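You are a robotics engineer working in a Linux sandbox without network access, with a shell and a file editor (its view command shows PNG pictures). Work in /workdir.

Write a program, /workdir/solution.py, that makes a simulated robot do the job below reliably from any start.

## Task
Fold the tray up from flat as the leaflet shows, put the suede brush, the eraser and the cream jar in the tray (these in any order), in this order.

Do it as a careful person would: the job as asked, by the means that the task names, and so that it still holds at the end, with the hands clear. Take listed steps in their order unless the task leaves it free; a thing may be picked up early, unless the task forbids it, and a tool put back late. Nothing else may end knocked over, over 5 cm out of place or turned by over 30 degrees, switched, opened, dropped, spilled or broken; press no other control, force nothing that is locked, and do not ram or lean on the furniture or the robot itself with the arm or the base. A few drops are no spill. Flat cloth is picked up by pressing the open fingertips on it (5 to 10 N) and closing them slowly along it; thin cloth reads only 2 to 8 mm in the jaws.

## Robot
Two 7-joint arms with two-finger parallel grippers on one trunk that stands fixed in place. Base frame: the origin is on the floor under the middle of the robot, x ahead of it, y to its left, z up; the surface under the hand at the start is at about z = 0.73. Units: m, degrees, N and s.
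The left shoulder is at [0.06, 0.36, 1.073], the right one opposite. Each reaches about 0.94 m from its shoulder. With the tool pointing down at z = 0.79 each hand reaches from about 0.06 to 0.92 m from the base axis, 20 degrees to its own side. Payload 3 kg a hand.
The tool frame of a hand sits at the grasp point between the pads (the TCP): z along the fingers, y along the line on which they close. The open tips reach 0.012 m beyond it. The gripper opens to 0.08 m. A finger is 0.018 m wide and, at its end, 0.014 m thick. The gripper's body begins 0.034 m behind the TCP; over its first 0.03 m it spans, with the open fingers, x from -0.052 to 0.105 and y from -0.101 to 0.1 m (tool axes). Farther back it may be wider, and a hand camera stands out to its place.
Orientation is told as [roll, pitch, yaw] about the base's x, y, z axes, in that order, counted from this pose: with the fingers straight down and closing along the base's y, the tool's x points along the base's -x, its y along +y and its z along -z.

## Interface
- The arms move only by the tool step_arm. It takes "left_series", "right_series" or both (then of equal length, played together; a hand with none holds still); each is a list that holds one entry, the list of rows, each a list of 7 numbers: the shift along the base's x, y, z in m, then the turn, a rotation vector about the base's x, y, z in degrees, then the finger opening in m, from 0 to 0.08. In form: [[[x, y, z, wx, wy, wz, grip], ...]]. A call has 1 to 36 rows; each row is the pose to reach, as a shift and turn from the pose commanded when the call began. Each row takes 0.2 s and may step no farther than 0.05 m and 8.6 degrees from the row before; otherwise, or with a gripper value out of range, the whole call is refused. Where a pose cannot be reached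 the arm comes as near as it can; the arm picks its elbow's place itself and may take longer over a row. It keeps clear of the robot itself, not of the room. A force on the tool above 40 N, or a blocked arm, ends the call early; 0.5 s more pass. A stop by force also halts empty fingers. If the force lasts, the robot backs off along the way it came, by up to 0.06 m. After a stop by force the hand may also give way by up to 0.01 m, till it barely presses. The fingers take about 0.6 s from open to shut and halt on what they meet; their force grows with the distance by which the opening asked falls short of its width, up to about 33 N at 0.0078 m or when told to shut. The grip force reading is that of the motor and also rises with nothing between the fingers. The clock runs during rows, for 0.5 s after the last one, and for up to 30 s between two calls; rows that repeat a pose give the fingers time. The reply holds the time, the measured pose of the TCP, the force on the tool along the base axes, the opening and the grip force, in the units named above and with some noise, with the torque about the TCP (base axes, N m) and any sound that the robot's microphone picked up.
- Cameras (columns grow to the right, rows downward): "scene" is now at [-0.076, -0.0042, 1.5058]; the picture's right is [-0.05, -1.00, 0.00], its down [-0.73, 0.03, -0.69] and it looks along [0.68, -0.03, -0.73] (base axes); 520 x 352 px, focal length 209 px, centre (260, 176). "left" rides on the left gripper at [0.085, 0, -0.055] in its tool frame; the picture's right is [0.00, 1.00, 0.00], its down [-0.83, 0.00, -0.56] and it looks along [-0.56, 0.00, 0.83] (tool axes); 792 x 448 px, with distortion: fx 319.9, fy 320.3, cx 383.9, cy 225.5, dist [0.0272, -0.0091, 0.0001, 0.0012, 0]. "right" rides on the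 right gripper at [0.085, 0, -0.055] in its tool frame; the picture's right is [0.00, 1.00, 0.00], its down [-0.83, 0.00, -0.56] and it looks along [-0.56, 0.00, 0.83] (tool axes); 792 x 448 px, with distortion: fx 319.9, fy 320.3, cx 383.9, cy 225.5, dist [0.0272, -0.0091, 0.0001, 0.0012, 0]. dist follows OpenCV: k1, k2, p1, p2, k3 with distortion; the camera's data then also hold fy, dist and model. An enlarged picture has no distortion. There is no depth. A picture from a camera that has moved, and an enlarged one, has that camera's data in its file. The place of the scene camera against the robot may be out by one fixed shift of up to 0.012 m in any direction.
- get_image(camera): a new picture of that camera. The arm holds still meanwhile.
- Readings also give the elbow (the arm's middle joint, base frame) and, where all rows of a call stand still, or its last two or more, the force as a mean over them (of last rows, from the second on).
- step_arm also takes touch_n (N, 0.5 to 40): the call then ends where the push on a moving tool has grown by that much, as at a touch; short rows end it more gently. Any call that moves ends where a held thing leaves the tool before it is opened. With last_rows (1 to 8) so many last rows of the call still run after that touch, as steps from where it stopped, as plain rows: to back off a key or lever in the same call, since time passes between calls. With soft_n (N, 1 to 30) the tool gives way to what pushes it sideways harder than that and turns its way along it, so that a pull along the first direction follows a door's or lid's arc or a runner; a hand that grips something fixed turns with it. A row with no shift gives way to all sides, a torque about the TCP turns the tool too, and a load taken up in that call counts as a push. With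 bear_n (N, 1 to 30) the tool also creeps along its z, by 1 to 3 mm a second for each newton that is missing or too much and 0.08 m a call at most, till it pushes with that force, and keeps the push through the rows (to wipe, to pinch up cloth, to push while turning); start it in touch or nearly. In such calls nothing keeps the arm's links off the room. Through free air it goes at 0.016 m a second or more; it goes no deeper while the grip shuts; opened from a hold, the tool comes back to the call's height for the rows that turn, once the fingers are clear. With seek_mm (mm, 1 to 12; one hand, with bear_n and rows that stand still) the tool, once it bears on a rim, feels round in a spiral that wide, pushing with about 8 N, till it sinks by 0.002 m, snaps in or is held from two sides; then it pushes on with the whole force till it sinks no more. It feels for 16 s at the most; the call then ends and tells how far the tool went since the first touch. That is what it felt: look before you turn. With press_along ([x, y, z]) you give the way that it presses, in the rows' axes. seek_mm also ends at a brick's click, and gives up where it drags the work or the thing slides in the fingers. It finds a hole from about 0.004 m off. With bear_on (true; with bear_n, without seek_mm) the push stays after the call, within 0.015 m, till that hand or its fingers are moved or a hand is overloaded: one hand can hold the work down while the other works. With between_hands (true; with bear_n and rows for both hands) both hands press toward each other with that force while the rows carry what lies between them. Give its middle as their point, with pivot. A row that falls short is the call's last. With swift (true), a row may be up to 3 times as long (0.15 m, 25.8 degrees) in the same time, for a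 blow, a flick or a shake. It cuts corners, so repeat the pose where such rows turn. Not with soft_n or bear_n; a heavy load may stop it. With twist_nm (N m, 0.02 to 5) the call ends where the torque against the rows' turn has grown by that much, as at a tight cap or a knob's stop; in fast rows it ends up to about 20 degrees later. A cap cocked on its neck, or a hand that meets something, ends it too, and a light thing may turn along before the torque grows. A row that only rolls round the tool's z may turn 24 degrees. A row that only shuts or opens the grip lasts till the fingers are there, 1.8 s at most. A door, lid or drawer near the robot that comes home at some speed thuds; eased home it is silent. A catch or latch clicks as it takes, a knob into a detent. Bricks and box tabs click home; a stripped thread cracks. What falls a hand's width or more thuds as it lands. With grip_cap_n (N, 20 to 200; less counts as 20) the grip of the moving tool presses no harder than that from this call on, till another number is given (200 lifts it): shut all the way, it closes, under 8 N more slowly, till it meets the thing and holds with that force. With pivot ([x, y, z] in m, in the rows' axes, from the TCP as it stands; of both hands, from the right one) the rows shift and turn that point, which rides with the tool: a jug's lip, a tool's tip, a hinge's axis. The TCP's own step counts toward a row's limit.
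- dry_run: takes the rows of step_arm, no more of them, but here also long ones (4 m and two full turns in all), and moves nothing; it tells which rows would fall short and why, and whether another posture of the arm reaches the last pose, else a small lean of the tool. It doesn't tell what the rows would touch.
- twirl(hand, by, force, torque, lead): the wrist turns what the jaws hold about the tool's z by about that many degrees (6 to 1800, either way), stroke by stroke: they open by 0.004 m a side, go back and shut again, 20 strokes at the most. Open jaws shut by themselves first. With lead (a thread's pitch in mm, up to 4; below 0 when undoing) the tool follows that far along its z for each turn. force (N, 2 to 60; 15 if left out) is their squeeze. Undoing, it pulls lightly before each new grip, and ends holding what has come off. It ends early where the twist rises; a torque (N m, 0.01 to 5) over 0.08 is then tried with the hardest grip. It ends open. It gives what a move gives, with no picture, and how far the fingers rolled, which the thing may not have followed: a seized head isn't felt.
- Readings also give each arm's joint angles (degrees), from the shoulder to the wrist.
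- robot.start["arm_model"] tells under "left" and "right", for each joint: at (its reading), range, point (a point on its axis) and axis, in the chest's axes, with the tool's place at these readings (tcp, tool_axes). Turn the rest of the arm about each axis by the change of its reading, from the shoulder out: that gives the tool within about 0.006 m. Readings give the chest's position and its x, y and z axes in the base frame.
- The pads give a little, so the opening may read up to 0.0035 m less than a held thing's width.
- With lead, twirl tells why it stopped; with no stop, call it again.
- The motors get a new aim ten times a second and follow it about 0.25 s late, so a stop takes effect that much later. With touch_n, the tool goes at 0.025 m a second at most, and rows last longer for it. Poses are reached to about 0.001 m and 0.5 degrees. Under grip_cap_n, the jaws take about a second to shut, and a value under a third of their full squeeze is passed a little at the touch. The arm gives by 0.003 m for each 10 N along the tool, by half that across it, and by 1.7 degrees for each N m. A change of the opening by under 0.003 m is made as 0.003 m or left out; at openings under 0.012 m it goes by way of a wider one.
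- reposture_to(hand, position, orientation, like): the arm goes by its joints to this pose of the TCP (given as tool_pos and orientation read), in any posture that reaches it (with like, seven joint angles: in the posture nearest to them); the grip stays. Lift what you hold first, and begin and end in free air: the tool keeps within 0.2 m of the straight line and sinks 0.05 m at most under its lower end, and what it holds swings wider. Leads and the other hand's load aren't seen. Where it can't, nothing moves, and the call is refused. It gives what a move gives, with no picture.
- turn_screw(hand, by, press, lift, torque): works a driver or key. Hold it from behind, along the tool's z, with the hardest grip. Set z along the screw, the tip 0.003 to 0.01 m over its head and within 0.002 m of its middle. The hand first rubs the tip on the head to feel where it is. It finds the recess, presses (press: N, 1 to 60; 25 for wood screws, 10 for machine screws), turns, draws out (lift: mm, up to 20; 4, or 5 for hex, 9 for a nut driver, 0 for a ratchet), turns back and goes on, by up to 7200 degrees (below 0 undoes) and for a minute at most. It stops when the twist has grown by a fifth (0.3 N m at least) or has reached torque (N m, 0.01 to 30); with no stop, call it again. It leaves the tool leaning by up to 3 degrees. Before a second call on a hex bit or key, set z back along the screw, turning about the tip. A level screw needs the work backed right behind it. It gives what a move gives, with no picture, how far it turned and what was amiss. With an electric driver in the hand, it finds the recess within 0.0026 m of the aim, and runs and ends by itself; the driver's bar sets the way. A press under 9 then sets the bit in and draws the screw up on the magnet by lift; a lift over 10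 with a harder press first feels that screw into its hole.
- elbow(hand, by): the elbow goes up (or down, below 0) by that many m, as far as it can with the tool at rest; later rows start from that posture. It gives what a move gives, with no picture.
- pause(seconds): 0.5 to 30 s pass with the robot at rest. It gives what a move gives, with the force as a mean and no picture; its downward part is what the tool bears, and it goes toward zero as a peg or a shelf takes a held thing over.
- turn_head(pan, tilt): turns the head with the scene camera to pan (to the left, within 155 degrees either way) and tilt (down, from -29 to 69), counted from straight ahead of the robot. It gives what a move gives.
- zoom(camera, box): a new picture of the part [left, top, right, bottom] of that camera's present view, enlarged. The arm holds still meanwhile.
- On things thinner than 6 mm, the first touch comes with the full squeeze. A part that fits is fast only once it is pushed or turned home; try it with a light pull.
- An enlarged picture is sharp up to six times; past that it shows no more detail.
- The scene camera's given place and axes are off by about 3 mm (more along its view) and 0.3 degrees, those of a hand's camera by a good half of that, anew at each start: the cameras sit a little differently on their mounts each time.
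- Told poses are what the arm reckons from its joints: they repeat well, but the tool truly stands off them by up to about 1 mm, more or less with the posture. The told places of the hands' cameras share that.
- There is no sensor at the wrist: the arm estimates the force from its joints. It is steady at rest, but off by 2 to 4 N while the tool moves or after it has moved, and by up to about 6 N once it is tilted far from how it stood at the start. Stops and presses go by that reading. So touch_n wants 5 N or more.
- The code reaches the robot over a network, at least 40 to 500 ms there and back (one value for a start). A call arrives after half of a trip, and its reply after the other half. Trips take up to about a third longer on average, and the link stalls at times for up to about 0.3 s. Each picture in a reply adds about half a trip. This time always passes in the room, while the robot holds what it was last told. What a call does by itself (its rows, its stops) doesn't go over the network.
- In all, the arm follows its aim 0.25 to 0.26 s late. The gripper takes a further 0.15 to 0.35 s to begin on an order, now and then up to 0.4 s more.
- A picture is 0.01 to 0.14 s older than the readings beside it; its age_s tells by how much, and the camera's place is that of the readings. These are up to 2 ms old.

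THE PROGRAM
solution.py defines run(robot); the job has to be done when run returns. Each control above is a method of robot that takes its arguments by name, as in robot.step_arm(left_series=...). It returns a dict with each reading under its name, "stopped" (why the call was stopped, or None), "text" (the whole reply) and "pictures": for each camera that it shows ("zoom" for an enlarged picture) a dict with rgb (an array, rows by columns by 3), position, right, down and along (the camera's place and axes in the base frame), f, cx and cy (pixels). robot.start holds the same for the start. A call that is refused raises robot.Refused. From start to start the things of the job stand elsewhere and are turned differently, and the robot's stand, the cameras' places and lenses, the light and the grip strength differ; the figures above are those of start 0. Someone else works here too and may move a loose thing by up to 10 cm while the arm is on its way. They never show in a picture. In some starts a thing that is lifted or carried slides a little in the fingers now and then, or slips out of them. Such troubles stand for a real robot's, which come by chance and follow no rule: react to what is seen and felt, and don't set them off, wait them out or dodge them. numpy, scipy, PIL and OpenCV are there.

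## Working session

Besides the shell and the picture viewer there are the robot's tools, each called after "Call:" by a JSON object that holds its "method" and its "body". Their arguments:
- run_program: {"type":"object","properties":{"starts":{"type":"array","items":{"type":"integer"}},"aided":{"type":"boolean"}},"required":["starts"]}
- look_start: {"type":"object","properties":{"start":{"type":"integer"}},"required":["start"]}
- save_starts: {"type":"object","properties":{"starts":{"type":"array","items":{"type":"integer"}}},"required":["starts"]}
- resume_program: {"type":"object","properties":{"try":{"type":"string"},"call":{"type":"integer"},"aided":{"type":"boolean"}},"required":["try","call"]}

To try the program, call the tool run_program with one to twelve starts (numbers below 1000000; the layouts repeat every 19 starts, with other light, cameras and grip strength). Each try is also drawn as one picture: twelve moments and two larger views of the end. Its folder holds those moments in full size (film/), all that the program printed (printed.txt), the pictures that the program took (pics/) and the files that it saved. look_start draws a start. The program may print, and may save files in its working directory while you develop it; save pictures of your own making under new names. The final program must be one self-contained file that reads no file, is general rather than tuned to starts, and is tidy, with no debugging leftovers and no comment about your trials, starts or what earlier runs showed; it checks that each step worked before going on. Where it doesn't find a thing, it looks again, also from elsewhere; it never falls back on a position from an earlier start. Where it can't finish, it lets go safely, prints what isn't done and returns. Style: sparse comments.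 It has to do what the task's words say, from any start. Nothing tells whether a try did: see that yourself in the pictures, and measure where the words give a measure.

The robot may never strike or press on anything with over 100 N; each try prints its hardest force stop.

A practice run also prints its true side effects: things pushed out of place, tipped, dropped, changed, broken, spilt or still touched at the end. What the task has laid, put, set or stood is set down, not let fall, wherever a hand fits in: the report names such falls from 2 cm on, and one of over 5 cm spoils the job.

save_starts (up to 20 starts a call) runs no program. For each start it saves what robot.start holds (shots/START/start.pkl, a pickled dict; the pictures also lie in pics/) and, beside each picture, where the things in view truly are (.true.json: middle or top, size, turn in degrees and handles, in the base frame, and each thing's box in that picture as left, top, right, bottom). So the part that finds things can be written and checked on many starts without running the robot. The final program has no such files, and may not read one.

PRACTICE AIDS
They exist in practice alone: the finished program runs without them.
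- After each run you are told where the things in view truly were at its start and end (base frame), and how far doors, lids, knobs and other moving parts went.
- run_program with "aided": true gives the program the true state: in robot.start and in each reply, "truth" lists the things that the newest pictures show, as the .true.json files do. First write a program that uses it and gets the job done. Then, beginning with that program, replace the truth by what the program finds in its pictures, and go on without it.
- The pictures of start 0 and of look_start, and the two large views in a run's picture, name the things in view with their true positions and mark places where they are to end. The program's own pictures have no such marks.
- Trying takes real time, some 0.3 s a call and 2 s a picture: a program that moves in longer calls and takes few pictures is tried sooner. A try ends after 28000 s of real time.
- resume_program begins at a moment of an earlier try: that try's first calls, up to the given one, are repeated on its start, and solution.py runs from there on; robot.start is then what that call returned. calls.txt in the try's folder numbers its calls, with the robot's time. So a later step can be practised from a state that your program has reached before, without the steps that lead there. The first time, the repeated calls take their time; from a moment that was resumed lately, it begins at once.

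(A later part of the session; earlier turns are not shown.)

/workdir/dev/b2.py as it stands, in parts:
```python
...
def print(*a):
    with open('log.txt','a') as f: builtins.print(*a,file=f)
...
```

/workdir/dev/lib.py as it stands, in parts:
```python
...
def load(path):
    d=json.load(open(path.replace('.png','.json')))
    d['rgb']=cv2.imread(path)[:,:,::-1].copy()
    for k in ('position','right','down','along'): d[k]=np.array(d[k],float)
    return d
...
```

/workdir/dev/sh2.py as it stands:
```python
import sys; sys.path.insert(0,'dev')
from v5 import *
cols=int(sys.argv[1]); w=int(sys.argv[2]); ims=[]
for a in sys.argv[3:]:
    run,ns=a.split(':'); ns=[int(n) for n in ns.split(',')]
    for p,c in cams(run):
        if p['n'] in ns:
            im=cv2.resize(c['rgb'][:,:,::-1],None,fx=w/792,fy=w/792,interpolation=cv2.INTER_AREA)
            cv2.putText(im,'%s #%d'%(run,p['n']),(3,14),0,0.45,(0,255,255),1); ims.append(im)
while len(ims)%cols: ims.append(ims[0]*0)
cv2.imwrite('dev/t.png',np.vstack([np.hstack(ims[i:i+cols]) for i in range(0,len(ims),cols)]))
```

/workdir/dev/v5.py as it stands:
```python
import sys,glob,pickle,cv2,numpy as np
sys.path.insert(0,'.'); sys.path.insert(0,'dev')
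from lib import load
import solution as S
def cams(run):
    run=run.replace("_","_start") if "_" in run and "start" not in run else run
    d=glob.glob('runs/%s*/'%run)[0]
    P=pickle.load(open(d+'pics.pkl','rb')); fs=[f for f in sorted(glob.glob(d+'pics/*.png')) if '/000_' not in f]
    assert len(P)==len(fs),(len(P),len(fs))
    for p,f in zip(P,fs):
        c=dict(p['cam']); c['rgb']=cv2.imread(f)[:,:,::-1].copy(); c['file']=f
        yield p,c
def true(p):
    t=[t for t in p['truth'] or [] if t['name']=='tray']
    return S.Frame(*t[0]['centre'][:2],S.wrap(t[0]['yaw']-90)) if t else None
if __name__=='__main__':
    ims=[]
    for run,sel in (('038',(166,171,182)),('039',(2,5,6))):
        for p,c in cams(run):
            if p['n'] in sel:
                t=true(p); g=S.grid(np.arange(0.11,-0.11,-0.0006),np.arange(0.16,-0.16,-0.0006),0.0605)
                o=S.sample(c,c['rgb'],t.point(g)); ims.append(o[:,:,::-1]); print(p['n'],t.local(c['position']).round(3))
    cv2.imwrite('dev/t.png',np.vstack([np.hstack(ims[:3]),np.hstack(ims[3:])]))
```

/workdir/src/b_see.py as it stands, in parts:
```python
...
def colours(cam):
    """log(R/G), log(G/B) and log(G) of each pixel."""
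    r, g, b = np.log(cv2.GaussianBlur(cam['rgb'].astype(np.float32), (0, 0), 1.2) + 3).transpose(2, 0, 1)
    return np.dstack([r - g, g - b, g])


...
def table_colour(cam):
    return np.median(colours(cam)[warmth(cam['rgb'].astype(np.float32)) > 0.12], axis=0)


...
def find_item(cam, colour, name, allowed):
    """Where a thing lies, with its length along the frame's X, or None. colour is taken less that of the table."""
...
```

```bash
cd /workdir && grep -B8 -A3 -m1 "force on the tool" runs/041_start5/log.txt | cut -c1-200; grep -l "passed its limit" runs/*/printed.txt runs/*/log.txt 2>/dev/null | head -30; sed -n '/== long_wall (1/,/== long_wall (-1/p' runs/042_start2/log.txt | cut -c1-170
```

```text
     angle 88.0 amp 0.128 med 0.005
     angle None amp 0.006 med 0.003
    #61 r[-104  -78   25] F[1 3 1] w80 l[ 3 65 18] F[-1  0  0] w80 | bw=90 lbe=-22 rbe=-22 (0.451 0.201 2.0)
    #62 l[ 5 64  4] F[-2  0  4] w80 | bw=90 lbe=-22 rbe=-22 (0.451 0.201 3.0)
    #63 l[ 5 64  4] F[-6  1 19] w80 | bw=90 lbe=-22 rbe=-22 (0.451 0.201 3.0)
    #64 r[-80 -78  -5] F[1 3 1] w80 | bw=90 lbe=-22 rbe=-22 (0.452 0.201 2.0)
    #66 r[-41 -80  48] F[-4 -1  1] w80 | bw=90 fw=82 lbe=-22 rbe=-22 (0.457 0.200 4.0)
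  #67 find r0.02 (0.460 0.201 3.3) q0.109 err [3 0] -0.7 | bw=90 fw=82 lbe=-22 rbe=-22
  #68 STOP stopped in row 7 (left hand): the force on the tool passed its limit at 53 N (the readings are from after the 
  #68 TROUBLE Trouble('stopped in row 7 (left hand): the force on the tool passed its limit at 53 N (the readings are from after the stop); the commanded pose is now the meas | bw=89 fw=61 lbe=-22 rbe
    #69 r[-69 -82 139] F[ 2  1 -1] w75 | bw=89 fw=46 lbe=-22 rbe=-22 (0.485 0.210 13.0)
    #70 l[-17  59 138] F[-4 -2 -1] w80 | bw=89 fw=46 lbe=-22 rbe=-22 (0.485 0.210 13.0)
runs/042_start17/printed.txt
runs/042_start18/printed.txt
runs/042_start4/printed.txt
runs/010_start11/log.txt
runs/015_start5/log.txt
runs/016_start5/log.txt
runs/017_start5/log.txt
runs/018_start5/log.txt
runs/019_start5/log.txt
runs/021_start5/log.txt
runs/036_start0/log.txt
runs/037_start0/log.txt
runs/041_start5/log.txt
runs/042_start1/log.txt
runs/042_start11/log.txt
runs/042_start16/log.txt
runs/042_start17/log.txt
runs/042_start18/log.txt
runs/042_start2/log.txt
runs/042_start3/log.txt
runs/042_start4/log.txt
#35 t=66 == long_wall (1,)
    #36 l[ 13  87 164] F[-2  0  1] w80 r[ -99 -320  250] F[ 1  0 -1] w80 |  (0.558 0.040 2.0)
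  #37 find r0.12 (0.557 0.040 2.1) q0.156 err [-1  0] 0.1 | 
     angle None amp 0.011 med 0.003
     angle None amp 0.005 med 0.002
  spot (0.550 0.040 0.2) edge (0.480 0.000 0.2)
    #38 l[100  80  61] F[-3  1  4] w80 r[-118  -64   31] F[2 2 0] w80 |  (0.558 0.040 2.0)
    #39 r[-117  -64    8] F[-1  0  1] w80 |  (0.558 0.040 2.0)
    #40 r[-115  -64   -4] F[1 1 2] w80 |  (0.556 0.040 2.0)
    #41 l[79 80 25] F[0 1 2] w80 |  (0.556 0.040 2.0)
    #42 r[-117  -63   14] F[ 1  0 -1] w80 |  (0.557 0.040 2.0)
    #43 r[ -3 -63  40] F[0 1 0] w80 |  (0.556 0.039 2.0)
    #44 r[ -3 -62   9] F[-1 -4 15] w80 | bw=11 fw=3 (0.557 0.039 2.0)
    #45 r[ -3 -63   8] F[-1 -6 19] w80 | bw=15 fw=3 (0.557 0.040 2.0)
    #45 l[78 80 25] F[-2  1  2] w80 | bw=15 fw=3 (0.557 0.040 2.0)
    #46 l[42 82 49] F[5 2 3] w80 | bw=80 (0.553 0.042 4.0)
  #47 find r0.02 (0.553 0.042 4.0) q0.080 err [0 0] -0.0 | bw=80
    #48 l[21 84 37] F[3 1 8] w60 | bw=123 (0.552 0.042 4.0)
  #49 find r0.02 (0.553 0.042 4.2) q0.075 err [1 0] 0.2 | bw=123
    #50 l[15 85 28] F[ 2  1 15] w57 | bw=139 lbe=-8 rbe=-8 (0.552 0.042 4.0)
    #51 l[14 84 27] F[ 2  2 17] w57 | bw=142 lbe=-14 rbe=-14 (0.552 0.042 4.0)
    #52 l[14 84 26] F[ 3  4 17] w57 | bw=143 lbe=-18 rbe=-18 (0.552 0.042 4.0)
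    #53 l[13 84 25] F[ 2  4 19] w57 | bw=145 lbe=-23 rbe=-23 (0.552 0.042 4.0)
    #54 l[12 84 24] F[ 1  4 21] w57 | bw=147 lbe=-28 rbe=-28 (0.552 0.042 4.0)
    #55 l[12 85 23] F[ 2  3 22] w57 | bw=148 lbe=-31 rbe=-31 (0.552 0.042 4.0)
    #56 dwelt bw=158 lbe=-68 rbe=-68
    #57 l[42 85 53] F[-2  1  1] w80 | bw=93 lbe=-36 rbe=-36 (0.552 0.042 4.0)
    #58 l[ 42  84 139] F[-2  2  2] w80 | bw=93 lbe=-36 rbe=-36 (0.552 0.042 4.0)
    #59 r[ -2 -64 129] F[ 0  1 -2] w80 | bw=93 lbe=-36 rbe=-36 (0.552 0.041 4.0)
    #60 l[ 16  92 164] F[-1  0  0] w80 r[-104 -312  250] F[0 1 0] w80 | bw=93 lbe=-36 rbe=-36 (0.552 0.041 4.0)
  #61 find r0.12 (0.552 0.041 4.3) q0.090 err [0 0] 0.3 | bw=93 lbe=-36 rbe=-36
     angle 93.5 amp 0.500 med 0.004
     angle None amp 0.005 med 0.002
#61 t=122 == long_wall (-1,)
```

```bash
cd /workdir && sed -n '/== put (.cream/,$p' runs/042_start11/log.txt | head -40 | cut -c1-170; python3 dev/sh2.py 2 700 042_11:287,289,293,2
```

```text
#287 t=569 == put ('cream jar',)
#287 t=569 == fetch_tray ()
    #288 r[ 155 -237  281] F[0 0 0] w80 l[-169  294  250] F[ 1 -2  1] w80 | bw=89 fw=90 lbe=90 lfe=90 liw=89 low=90 lwt=91 rbe=90 rfe=90 riw=91 row=90 rwt=88 (0.585 0.062
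  #289 suede brush (0.578 0.086 79.5) base 0.00 err [-8 -4] -0 (0.748, 0)
  #289 eraser (0.597 -0.006 80.9) base 0.00 err [ 0 -4] 1 (0.743, 0)
    #290 r[ 38 -12 281] F[ 1 -1  0] w80 l[-169  295  250] F[1 0 0] w80 | bw=89 fw=90 lbe=90 lfe=90 liw=89 low=90 lwt=91 rbe=90 rfe=90 riw=91 row=90 rwt=88 (0.585 0.062 -1
  #291 suede brush (0.575 0.093 80.1) base 0.00 err [-2 -1] 0 (0.748, 0)
  #291 eraser (0.594 -0.004 78.7) base 0.00 err [ 1 -1] -1 (0.743, 0)
    #292 r[ 139 -487  281] F[0 0 2] w80 l[-169  294  250] F[0 1 0] w80 | bw=89 fw=90 lbe=90 lfe=90 liw=89 low=90 lwt=91 rbe=90 rfe=90 riw=91 row=90 rwt=88 (0.585 0.062 -1
    #294 r[ 274 -313  281] F[1 0 1] w80 l[-169  294  250] F[ 1 -1 -1] w80 | bw=89 fw=90 lbe=90 lfe=90 liw=89 low=90 lwt=91 rbe=90 rfe=90 riw=91 row=90 rwt=88 (0.585 0.062
    #296 r[ -13 -196  281] F[ 0  0 -1] w80 l[-169  295  250] F[ 0 -1 -1] w80 | bw=89 fw=90 lbe=90 lfe=90 liw=89 low=90 lwt=91 rbe=90 rfe=90 riw=91 row=90 rwt=88 (0.585 0.
  #297 eraser (0.593 -0.006 80.5) base 0.00 err [-1  0] 1 (0.743, 0)
    #298 r[-10 145 281] F[0 1 1] w80 l[-202  480  250] F[ 0 -1  0] w80 | bw=89 fw=90 lbe=90 lfe=90 liw=89 low=90 lwt=91 rbe=90 rfe=90 riw=91 row=90 rwt=88 (0.585 0.062 -1
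  #299 suede brush (0.576 0.094 79.0) base 0.00 err [-1 -1] -1 (0.748, 0)
  #299 eraser (0.595 0.002 78.7) base 0.00 err [ 8 -1] -1 (0.743, 0)
  #299 TROUBLE Trouble('the cream jar is not in view') | bw=89 fw=90 lbe=90 lfe=90 liw=89 low=90 lwt=91 rbe=90 rfe=90 riw=91 row=90 rwt=88
#299 t=592 == put ('cream jar',)
#299 t=592 == check ()
  #301 find r0.12 (0.587 0.061 -10.2) q0.164 err [ 2 -1] -0.2 | bw=89 fw=90 lbe=90 lfe=90 liw=89 low=90 lwt=91 rbe=90 rfe=90 riw=91 row=90 rwt=88
  #301 suede brush (0.575 0.093 79.7) base 0.00 err [-2 -1] -0 (0.748, 0)
  #301 eraser (0.592 -0.004 78.7) base 0.00 err [1 1] -1 (0.743, 0)
#301 t=595 == fetch_tray ()
    #302 r[ 156 -237  281] F[0 0 2] w80 l[-168  294  250] F[2 0 1] w80 | bw=89 fw=90 lbe=90 lfe=90 liw=89 low=90 lwt=91 rbe=90 rfe=90 riw=91 row=90 rwt=88 (0.585 0.062 -1
  #303 suede brush (0.578 0.085 79.3) base 0.00 err [-10  -5] -1 (0.748, 0)
  #303 eraser (0.597 -0.006 80.2) base 0.00 err [ 0 -4] 0 (0.743, 0)
    #304 r[ 37 -12 281] F[1 0 1] w80 l[-168  294  250] F[ 1  1 -1] w80 | bw=89 fw=90 lbe=90 lfe=90 liw=89 low=90 lwt=91 rbe=90 rfe=90 riw=91 row=90 rwt=88 (0.585 0.062 -1
  #305 suede brush (0.576 0.093 79.3) base 0.00 err [-2 -1] -1 (0.748, 0)
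  #305 eraser (0.594 -0.004 78.3) base 0.00 err [ 1 -1] -2 (0.743, 0)
    #306 r[ 139 -487  281] F[-1  0  2] w80 l[-168  294  250] F[ 0 -1 -1] w80 | bw=89 fw=90 lbe=90 lfe=90 liw=89 low=90 lwt=91 rbe=90 rfe=90 riw=91 row=90 rwt=88 (0.585 0.
    #308 r[ 273 -313  281] F[0 0 2] w80 l[-168  294  250] F[ 1 -2 -1] w80 | bw=89 fw=90 lbe=90 lfe=90 liw=89 low=90 lwt=91 rbe=90 rfe=90 riw=91 row=90 rwt=88 (0.585 0.062
    #310 r[ -14 -196  281] F[0 1 1] w80 l[-168  294  250] F[0 0 0] w80 | bw=89 fw=90 lbe=90 lfe=90 liw=89 low=90 lwt=91 rbe=90 rfe=90 riw=91 row=90 rwt=88 (0.585 0.062 -1
  #311 eraser (0.593 -0.006 79.7) base 0.00 err [-1  0] -0 (0.743, 0)
    #312 r[-11 145 281] F[0 0 2] w80 l[-201  480  250] F[-1  0 -1] w80 | bw=89 fw=90 lbe=90 lfe=90 liw=89 low=90 lwt=91 rbe=90 rfe=90 riw=91 row=90 rwt=88 (0.585 0.062 -1
  #313 suede brush (0.576 0.095 77.8) base 0.00 err [ 0 -1] -2 (0.748, 0)
  #313 eraser (0.595 0.002 79.1) base 0.00 err [ 7 -1] -1 (0.743, 0)
  #313 TROUBLE Trouble('the cream jar is not in view') | bw=89 fw=90 lbe=90 lfe=90 liw=89 low=90 lwt=91 rbe=90 rfe=90 riw=91 row=90 rwt=88
#313 t=618 == put ('suede brush',)
#313 t=618 == check ()
  #315 find r0.12 (0.586 0.061 -10.2) q0.170 err [1 0] -0.2 | bw=89 fw=90 lbe=90 lfe=90 liw=89 low=90 lwt=91 rbe=90 rfe=90 riw=91 row=90 rwt=88
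  #315 suede brush (0.575 0.093 79.7) base 0.00 err [-2  0] -0 (0.748, 0)
```

View /workdir/dev/t.png

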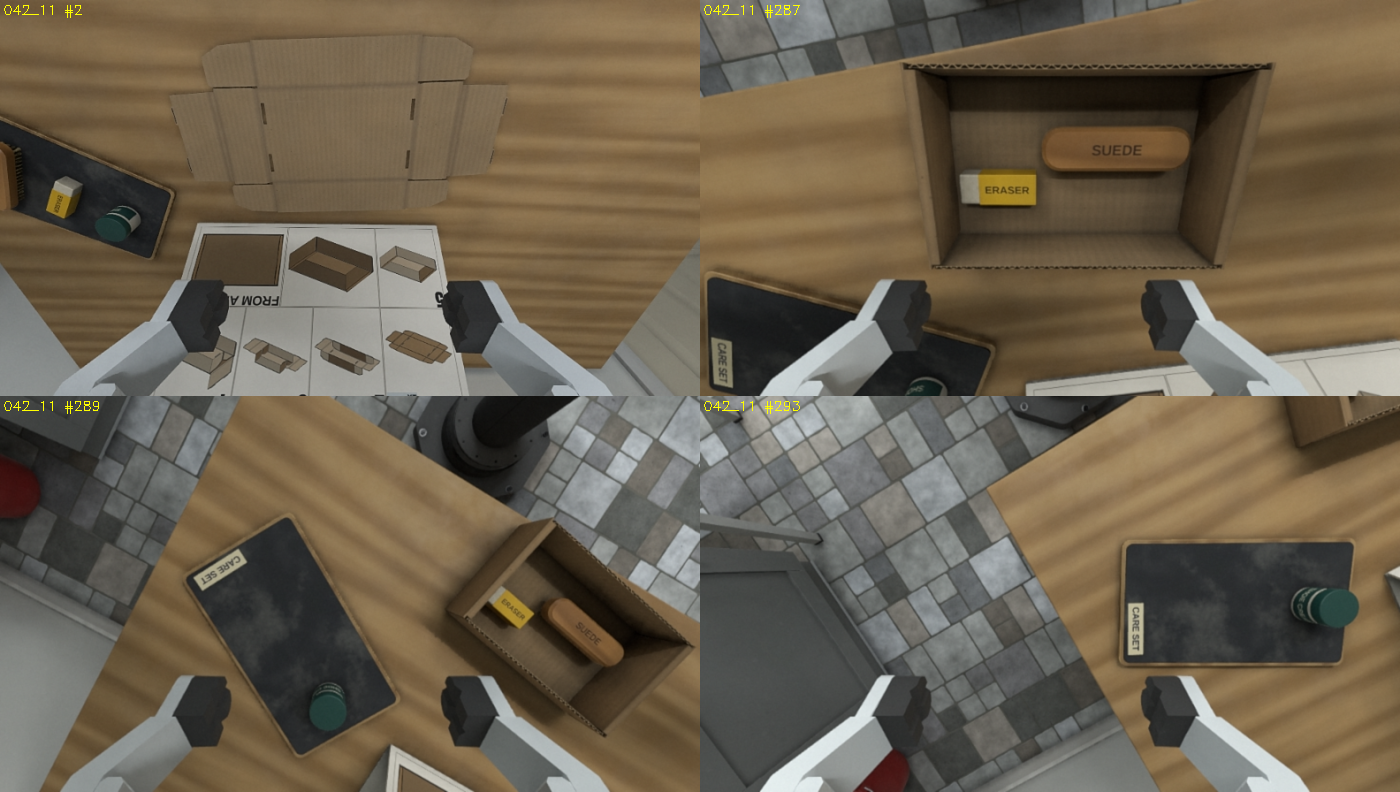

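```bash
cd /workdir && cat src/a_geom.py src/b_see.py > dev/see_only.py; cat dev/v5.py | head -30; python3 - <<'E'
import sys; sys.path.insert(0,'dev')
from v5 import *
import glob
ims=[]
for d in sorted(glob.glob('runs/042_*')):
    h=np.load(d+'/height.npy').astype(np.float32)
    im=np.uint8(np.clip(h/0.3,0,1)**0.5*255)[::-1,::-1]
    im=cv2.cvtColor(im,cv2.COLOR_GRAY2BGR); cv2.putText(im,d[9:],(3,14),0,0.45,(0,255,255),1); ims.append(im)
cv2.imwrite('dev/t.png',np.vstack([np.hstack(ims[:4]),np.hstack(ims[4:])]))
cs={p['n']:c for p,c in cams('042_11')}
wood=table_colour(cs[3])
for n in (289,293):
    print(find_item(cs[n],colours(cs[n])-wood,'cream jar',lambda p:True))
E
```

```text
import sys,glob,pickle,cv2,numpy as np
sys.path.insert(0,'.'); sys.path.insert(0,'dev')
from lib import load
import solution as S
def cams(run):
    run=run.replace("_","_start") if "_" in run and "start" not in run else run
    d=glob.glob('runs/%s*/'%run)[0]
    P=pickle.load(open(d+'pics.pkl','rb')); fs=[f for f in sorted(glob.glob(d+'pics/*.png')) if '/000_' not in f]
    assert len(P)==len(fs),(len(P),len(fs))
    for p,f in zip(P,fs):
        c=dict(p['cam']); c['rgb']=cv2.imread(f)[:,:,::-1].copy(); c['file']=f
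        yield p,c
def true(p):
    t=[t for t in p['truth'] or [] if t['name']=='tray']
    return S.Frame(*t[0]['centre'][:2],S.wrap(t[0]['yaw']-90)) if t else None
if __name__=='__main__':
    ims=[]
    for run,sel in (('038',(166,171,182)),('039',(2,5,6))):
        for p,c in cams(run):
            if p['n'] in sel:
                t=true(p); g=S.grid(np.arange(0.11,-0.11,-0.0006),np.arange(0.16,-0.16,-0.0006),0.0605)
                o=S.sample(c,c['rgb'],t.point(g)); ims.append(o[:,:,::-1]); print(p['n'],t.local(c['position']).round(3))
    cv2.imwrite('dev/t.png',np.vstack([np.hstack(ims[:3]),np.hstack(ims[3:])]))Traceback (most recent call last):
  File "<stdin>", line 11, in <module>
NameError: name 'table_colour' is not defined
```

View /workdir/dev/t.png

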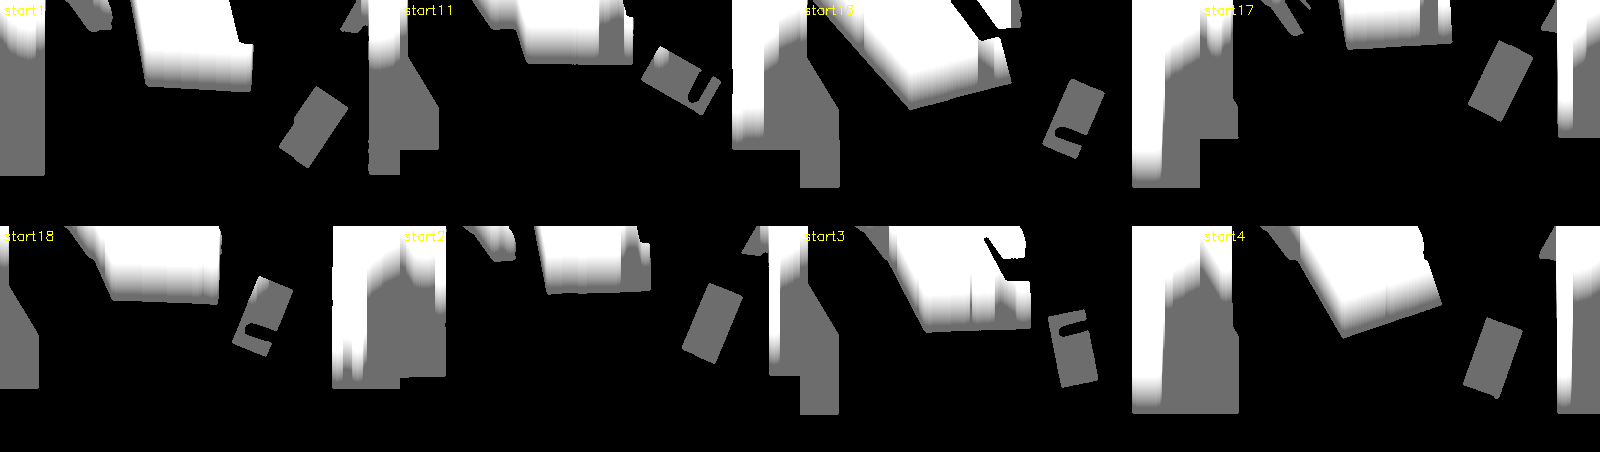

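```bash
cd /workdir && sed -n '/== put (.eraser/,/== put (.cream/p' runs/042_start3/log.txt | sed 's/| bw.*//' | cut -c1-170 | head -70; python3 dev/sh2.py 3 520 042_3:250,252,254,264,266,274
```

```text
#250 t=526 == put ('eraser',)
#250 t=526 == fetch_tray ()
    #251 r[ 245 -305  151] F[ 0 -1 -1] w77 l[-38 317 251] F[0 0 1] w80 
  #252 eraser (0.608 -0.189 -85.9) base 0.01 err [0 0] 0 (0.75, 0)
  grasp [-0.013  0.     0.022] heading 180 tilt 0 0.052
    #253 r[ 218 -343   90] F[0 0 0] w52 
  #254 eraser (0.607 -0.185 -85.6) base 0.01 err [4 1] 0 (0.75, 0)
  #254 cream jar (0.499 -0.199 88.3) base 0.01 err [11 21] -13 (0.76, 0)
    #255 r[ 218 -342   65] F[1 1 0] w52 
    #256 r[ 217 -343   20] F[0 1 0] w52 
    #257 r[ 217 -343   20] F[0 1 1] w24 
  slot [ 0.035 -0.055  0.028] heading -0
    #258 r[ 218 -343   90] F[ 1  0 -2] w26 
  #259 STOP stopped in row 1 (right hand): the held thing left the tool; the commanded pose is now the measured one
  #259 TROUBLE Trouble('stopped in row 1 (right hand): the held thing left the tool; the commanded pose is now the measured one') 
    #260 r[ 213 -337   91] F[0 0 0] w11 
    #261 r[ 214 -336  121] F[ 2 -1  0] w11 
#261 t=545 == put ('eraser',)
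#261 t=545 == check ()
  #263 find r0.12 (0.453 0.199 -9.9) q0.145 err [ 1 -1] 0.1 
  #263 suede brush (0.440 0.230 79.8) base 0.00 err [-1  0] -0 (0.748, 0)
  #263 eraser (0.555 -0.163 -59.4) base 0.01 err [14  2] -6 (0.753, 90)
#263 t=549 == fetch_tray ()
    #264 r[ 197 -312  151] F[ 1  1 -2] w80 l[-37 317 250] F[ 0 -1  0] w80 
  #265 eraser (0.565 -0.173 -53.1) base 0.01 err [0 0] -0 (0.753, 90)
  #265 cream jar (0.522 -0.208 45.0) base 0.01 err [-2  1] -56 (0.76, 0)
  grasp [0.    0.    0.022] heading -0 tilt 0 0.04
    #266 r[ 175 -348   90] F[2 0 1] w40 
  #267 eraser (0.566 -0.175 -53.1) base 0.01 err [-2  0] -0 (0.753, 90)
  #267 cream jar (0.519 -0.209 -54.5) base 0.01 err [-2  3] 25 (0.76, 0)
    #268 r[ 175 -348   65] F[ 1 -1  0] w40 
  #269 STOP stopped in row 6 (right hand): the force on the tool changed by as much as was asked; the commanded pose now l
  #269 TROUBLE Trouble('the fingers have met something on the way to the eraser') 
    #270 r[ 175 -348  138] F[0 0 0] w40 
#270 t=561 == put ('cream jar',)
#288 t=592 == put ('eraser',)
#288 t=592 == fetch_tray ()
    #289 r[ 209 -319  151] F[0 0 0] w80 l[-38 318 250] F[ 0 -1  1] w80 
  #290 eraser (0.564 -0.173 -53.6) base 0.01 err [1 0] -1 (0.753, 90)
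  grasp [0.    0.    0.022] heading -0 tilt 0 0.052
    #291 r[ 175 -347   90] F[2 0 1] w52 
  #292 eraser (0.566 -0.175 -53.1) base 0.01 err [-2  0] -0 (0.753, 90)
    #293 r[ 175 -347   65] F[ 0  1 -1] w52 
    #294 r[ 175 -347   20] F[0 1 0] w52 
    #295 r[ 175 -347   20] F[ 0  1 -1] w20 
  slot [ 0.022 -0.055  0.028] heading -0
    #296 r[ 175 -348   90] F[ 0  1 -3] w20 
    #297 r[ 24 -55  90] F[ 1 -1  0] w20 
  #298 find r0.10 (0.496 0.195 -0.5) q0.047 err [44  2] 9.5 
    #299 r[ 175 -347   91] F[ 0  0 -1] w20 
    #300 l[ 16  30 163] F[0 0 0] w80 
  #301 find r0.12 (0.452 0.199 -9.9) q0.216 err [ 0 -1] 0.1 
    #302 l[-38 317 250] F[ 0 -2  0] w80 
    #303 r[ 22 -55  90] F[ 1 -1 -2] w20 
    #304 r[ 23 -56  16] F[ 0 -1 -1] w20 
    #305 r[ 23 -56  16] F[ 0 -1  0] w31 
    #306 r[ 22 -55 108] F[ 1  0 -1] w31 
#306 t=629 == check ()
  #310 find r0.12 (0.453 0.199 -10.0) q0.165 err [ 1 -1] -0.0 
  #310 suede brush (0.440 0.230 79.1) base 0.00 err [-1  0] -1 (0.748, 0)
  #310 eraser (0.465 0.141 -8.9) base 0.00 err [1 0] 1 (0.746, 90)
  #310 cream jar (0.490 0.234 2.6) base 0.00 err [0 0] -73 (0.753, 0)
#310 t=632 == put ('cream jar',)
#310 t=632 == put ('eraser',)
#310 t=632 == put ('cream jar',)
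```

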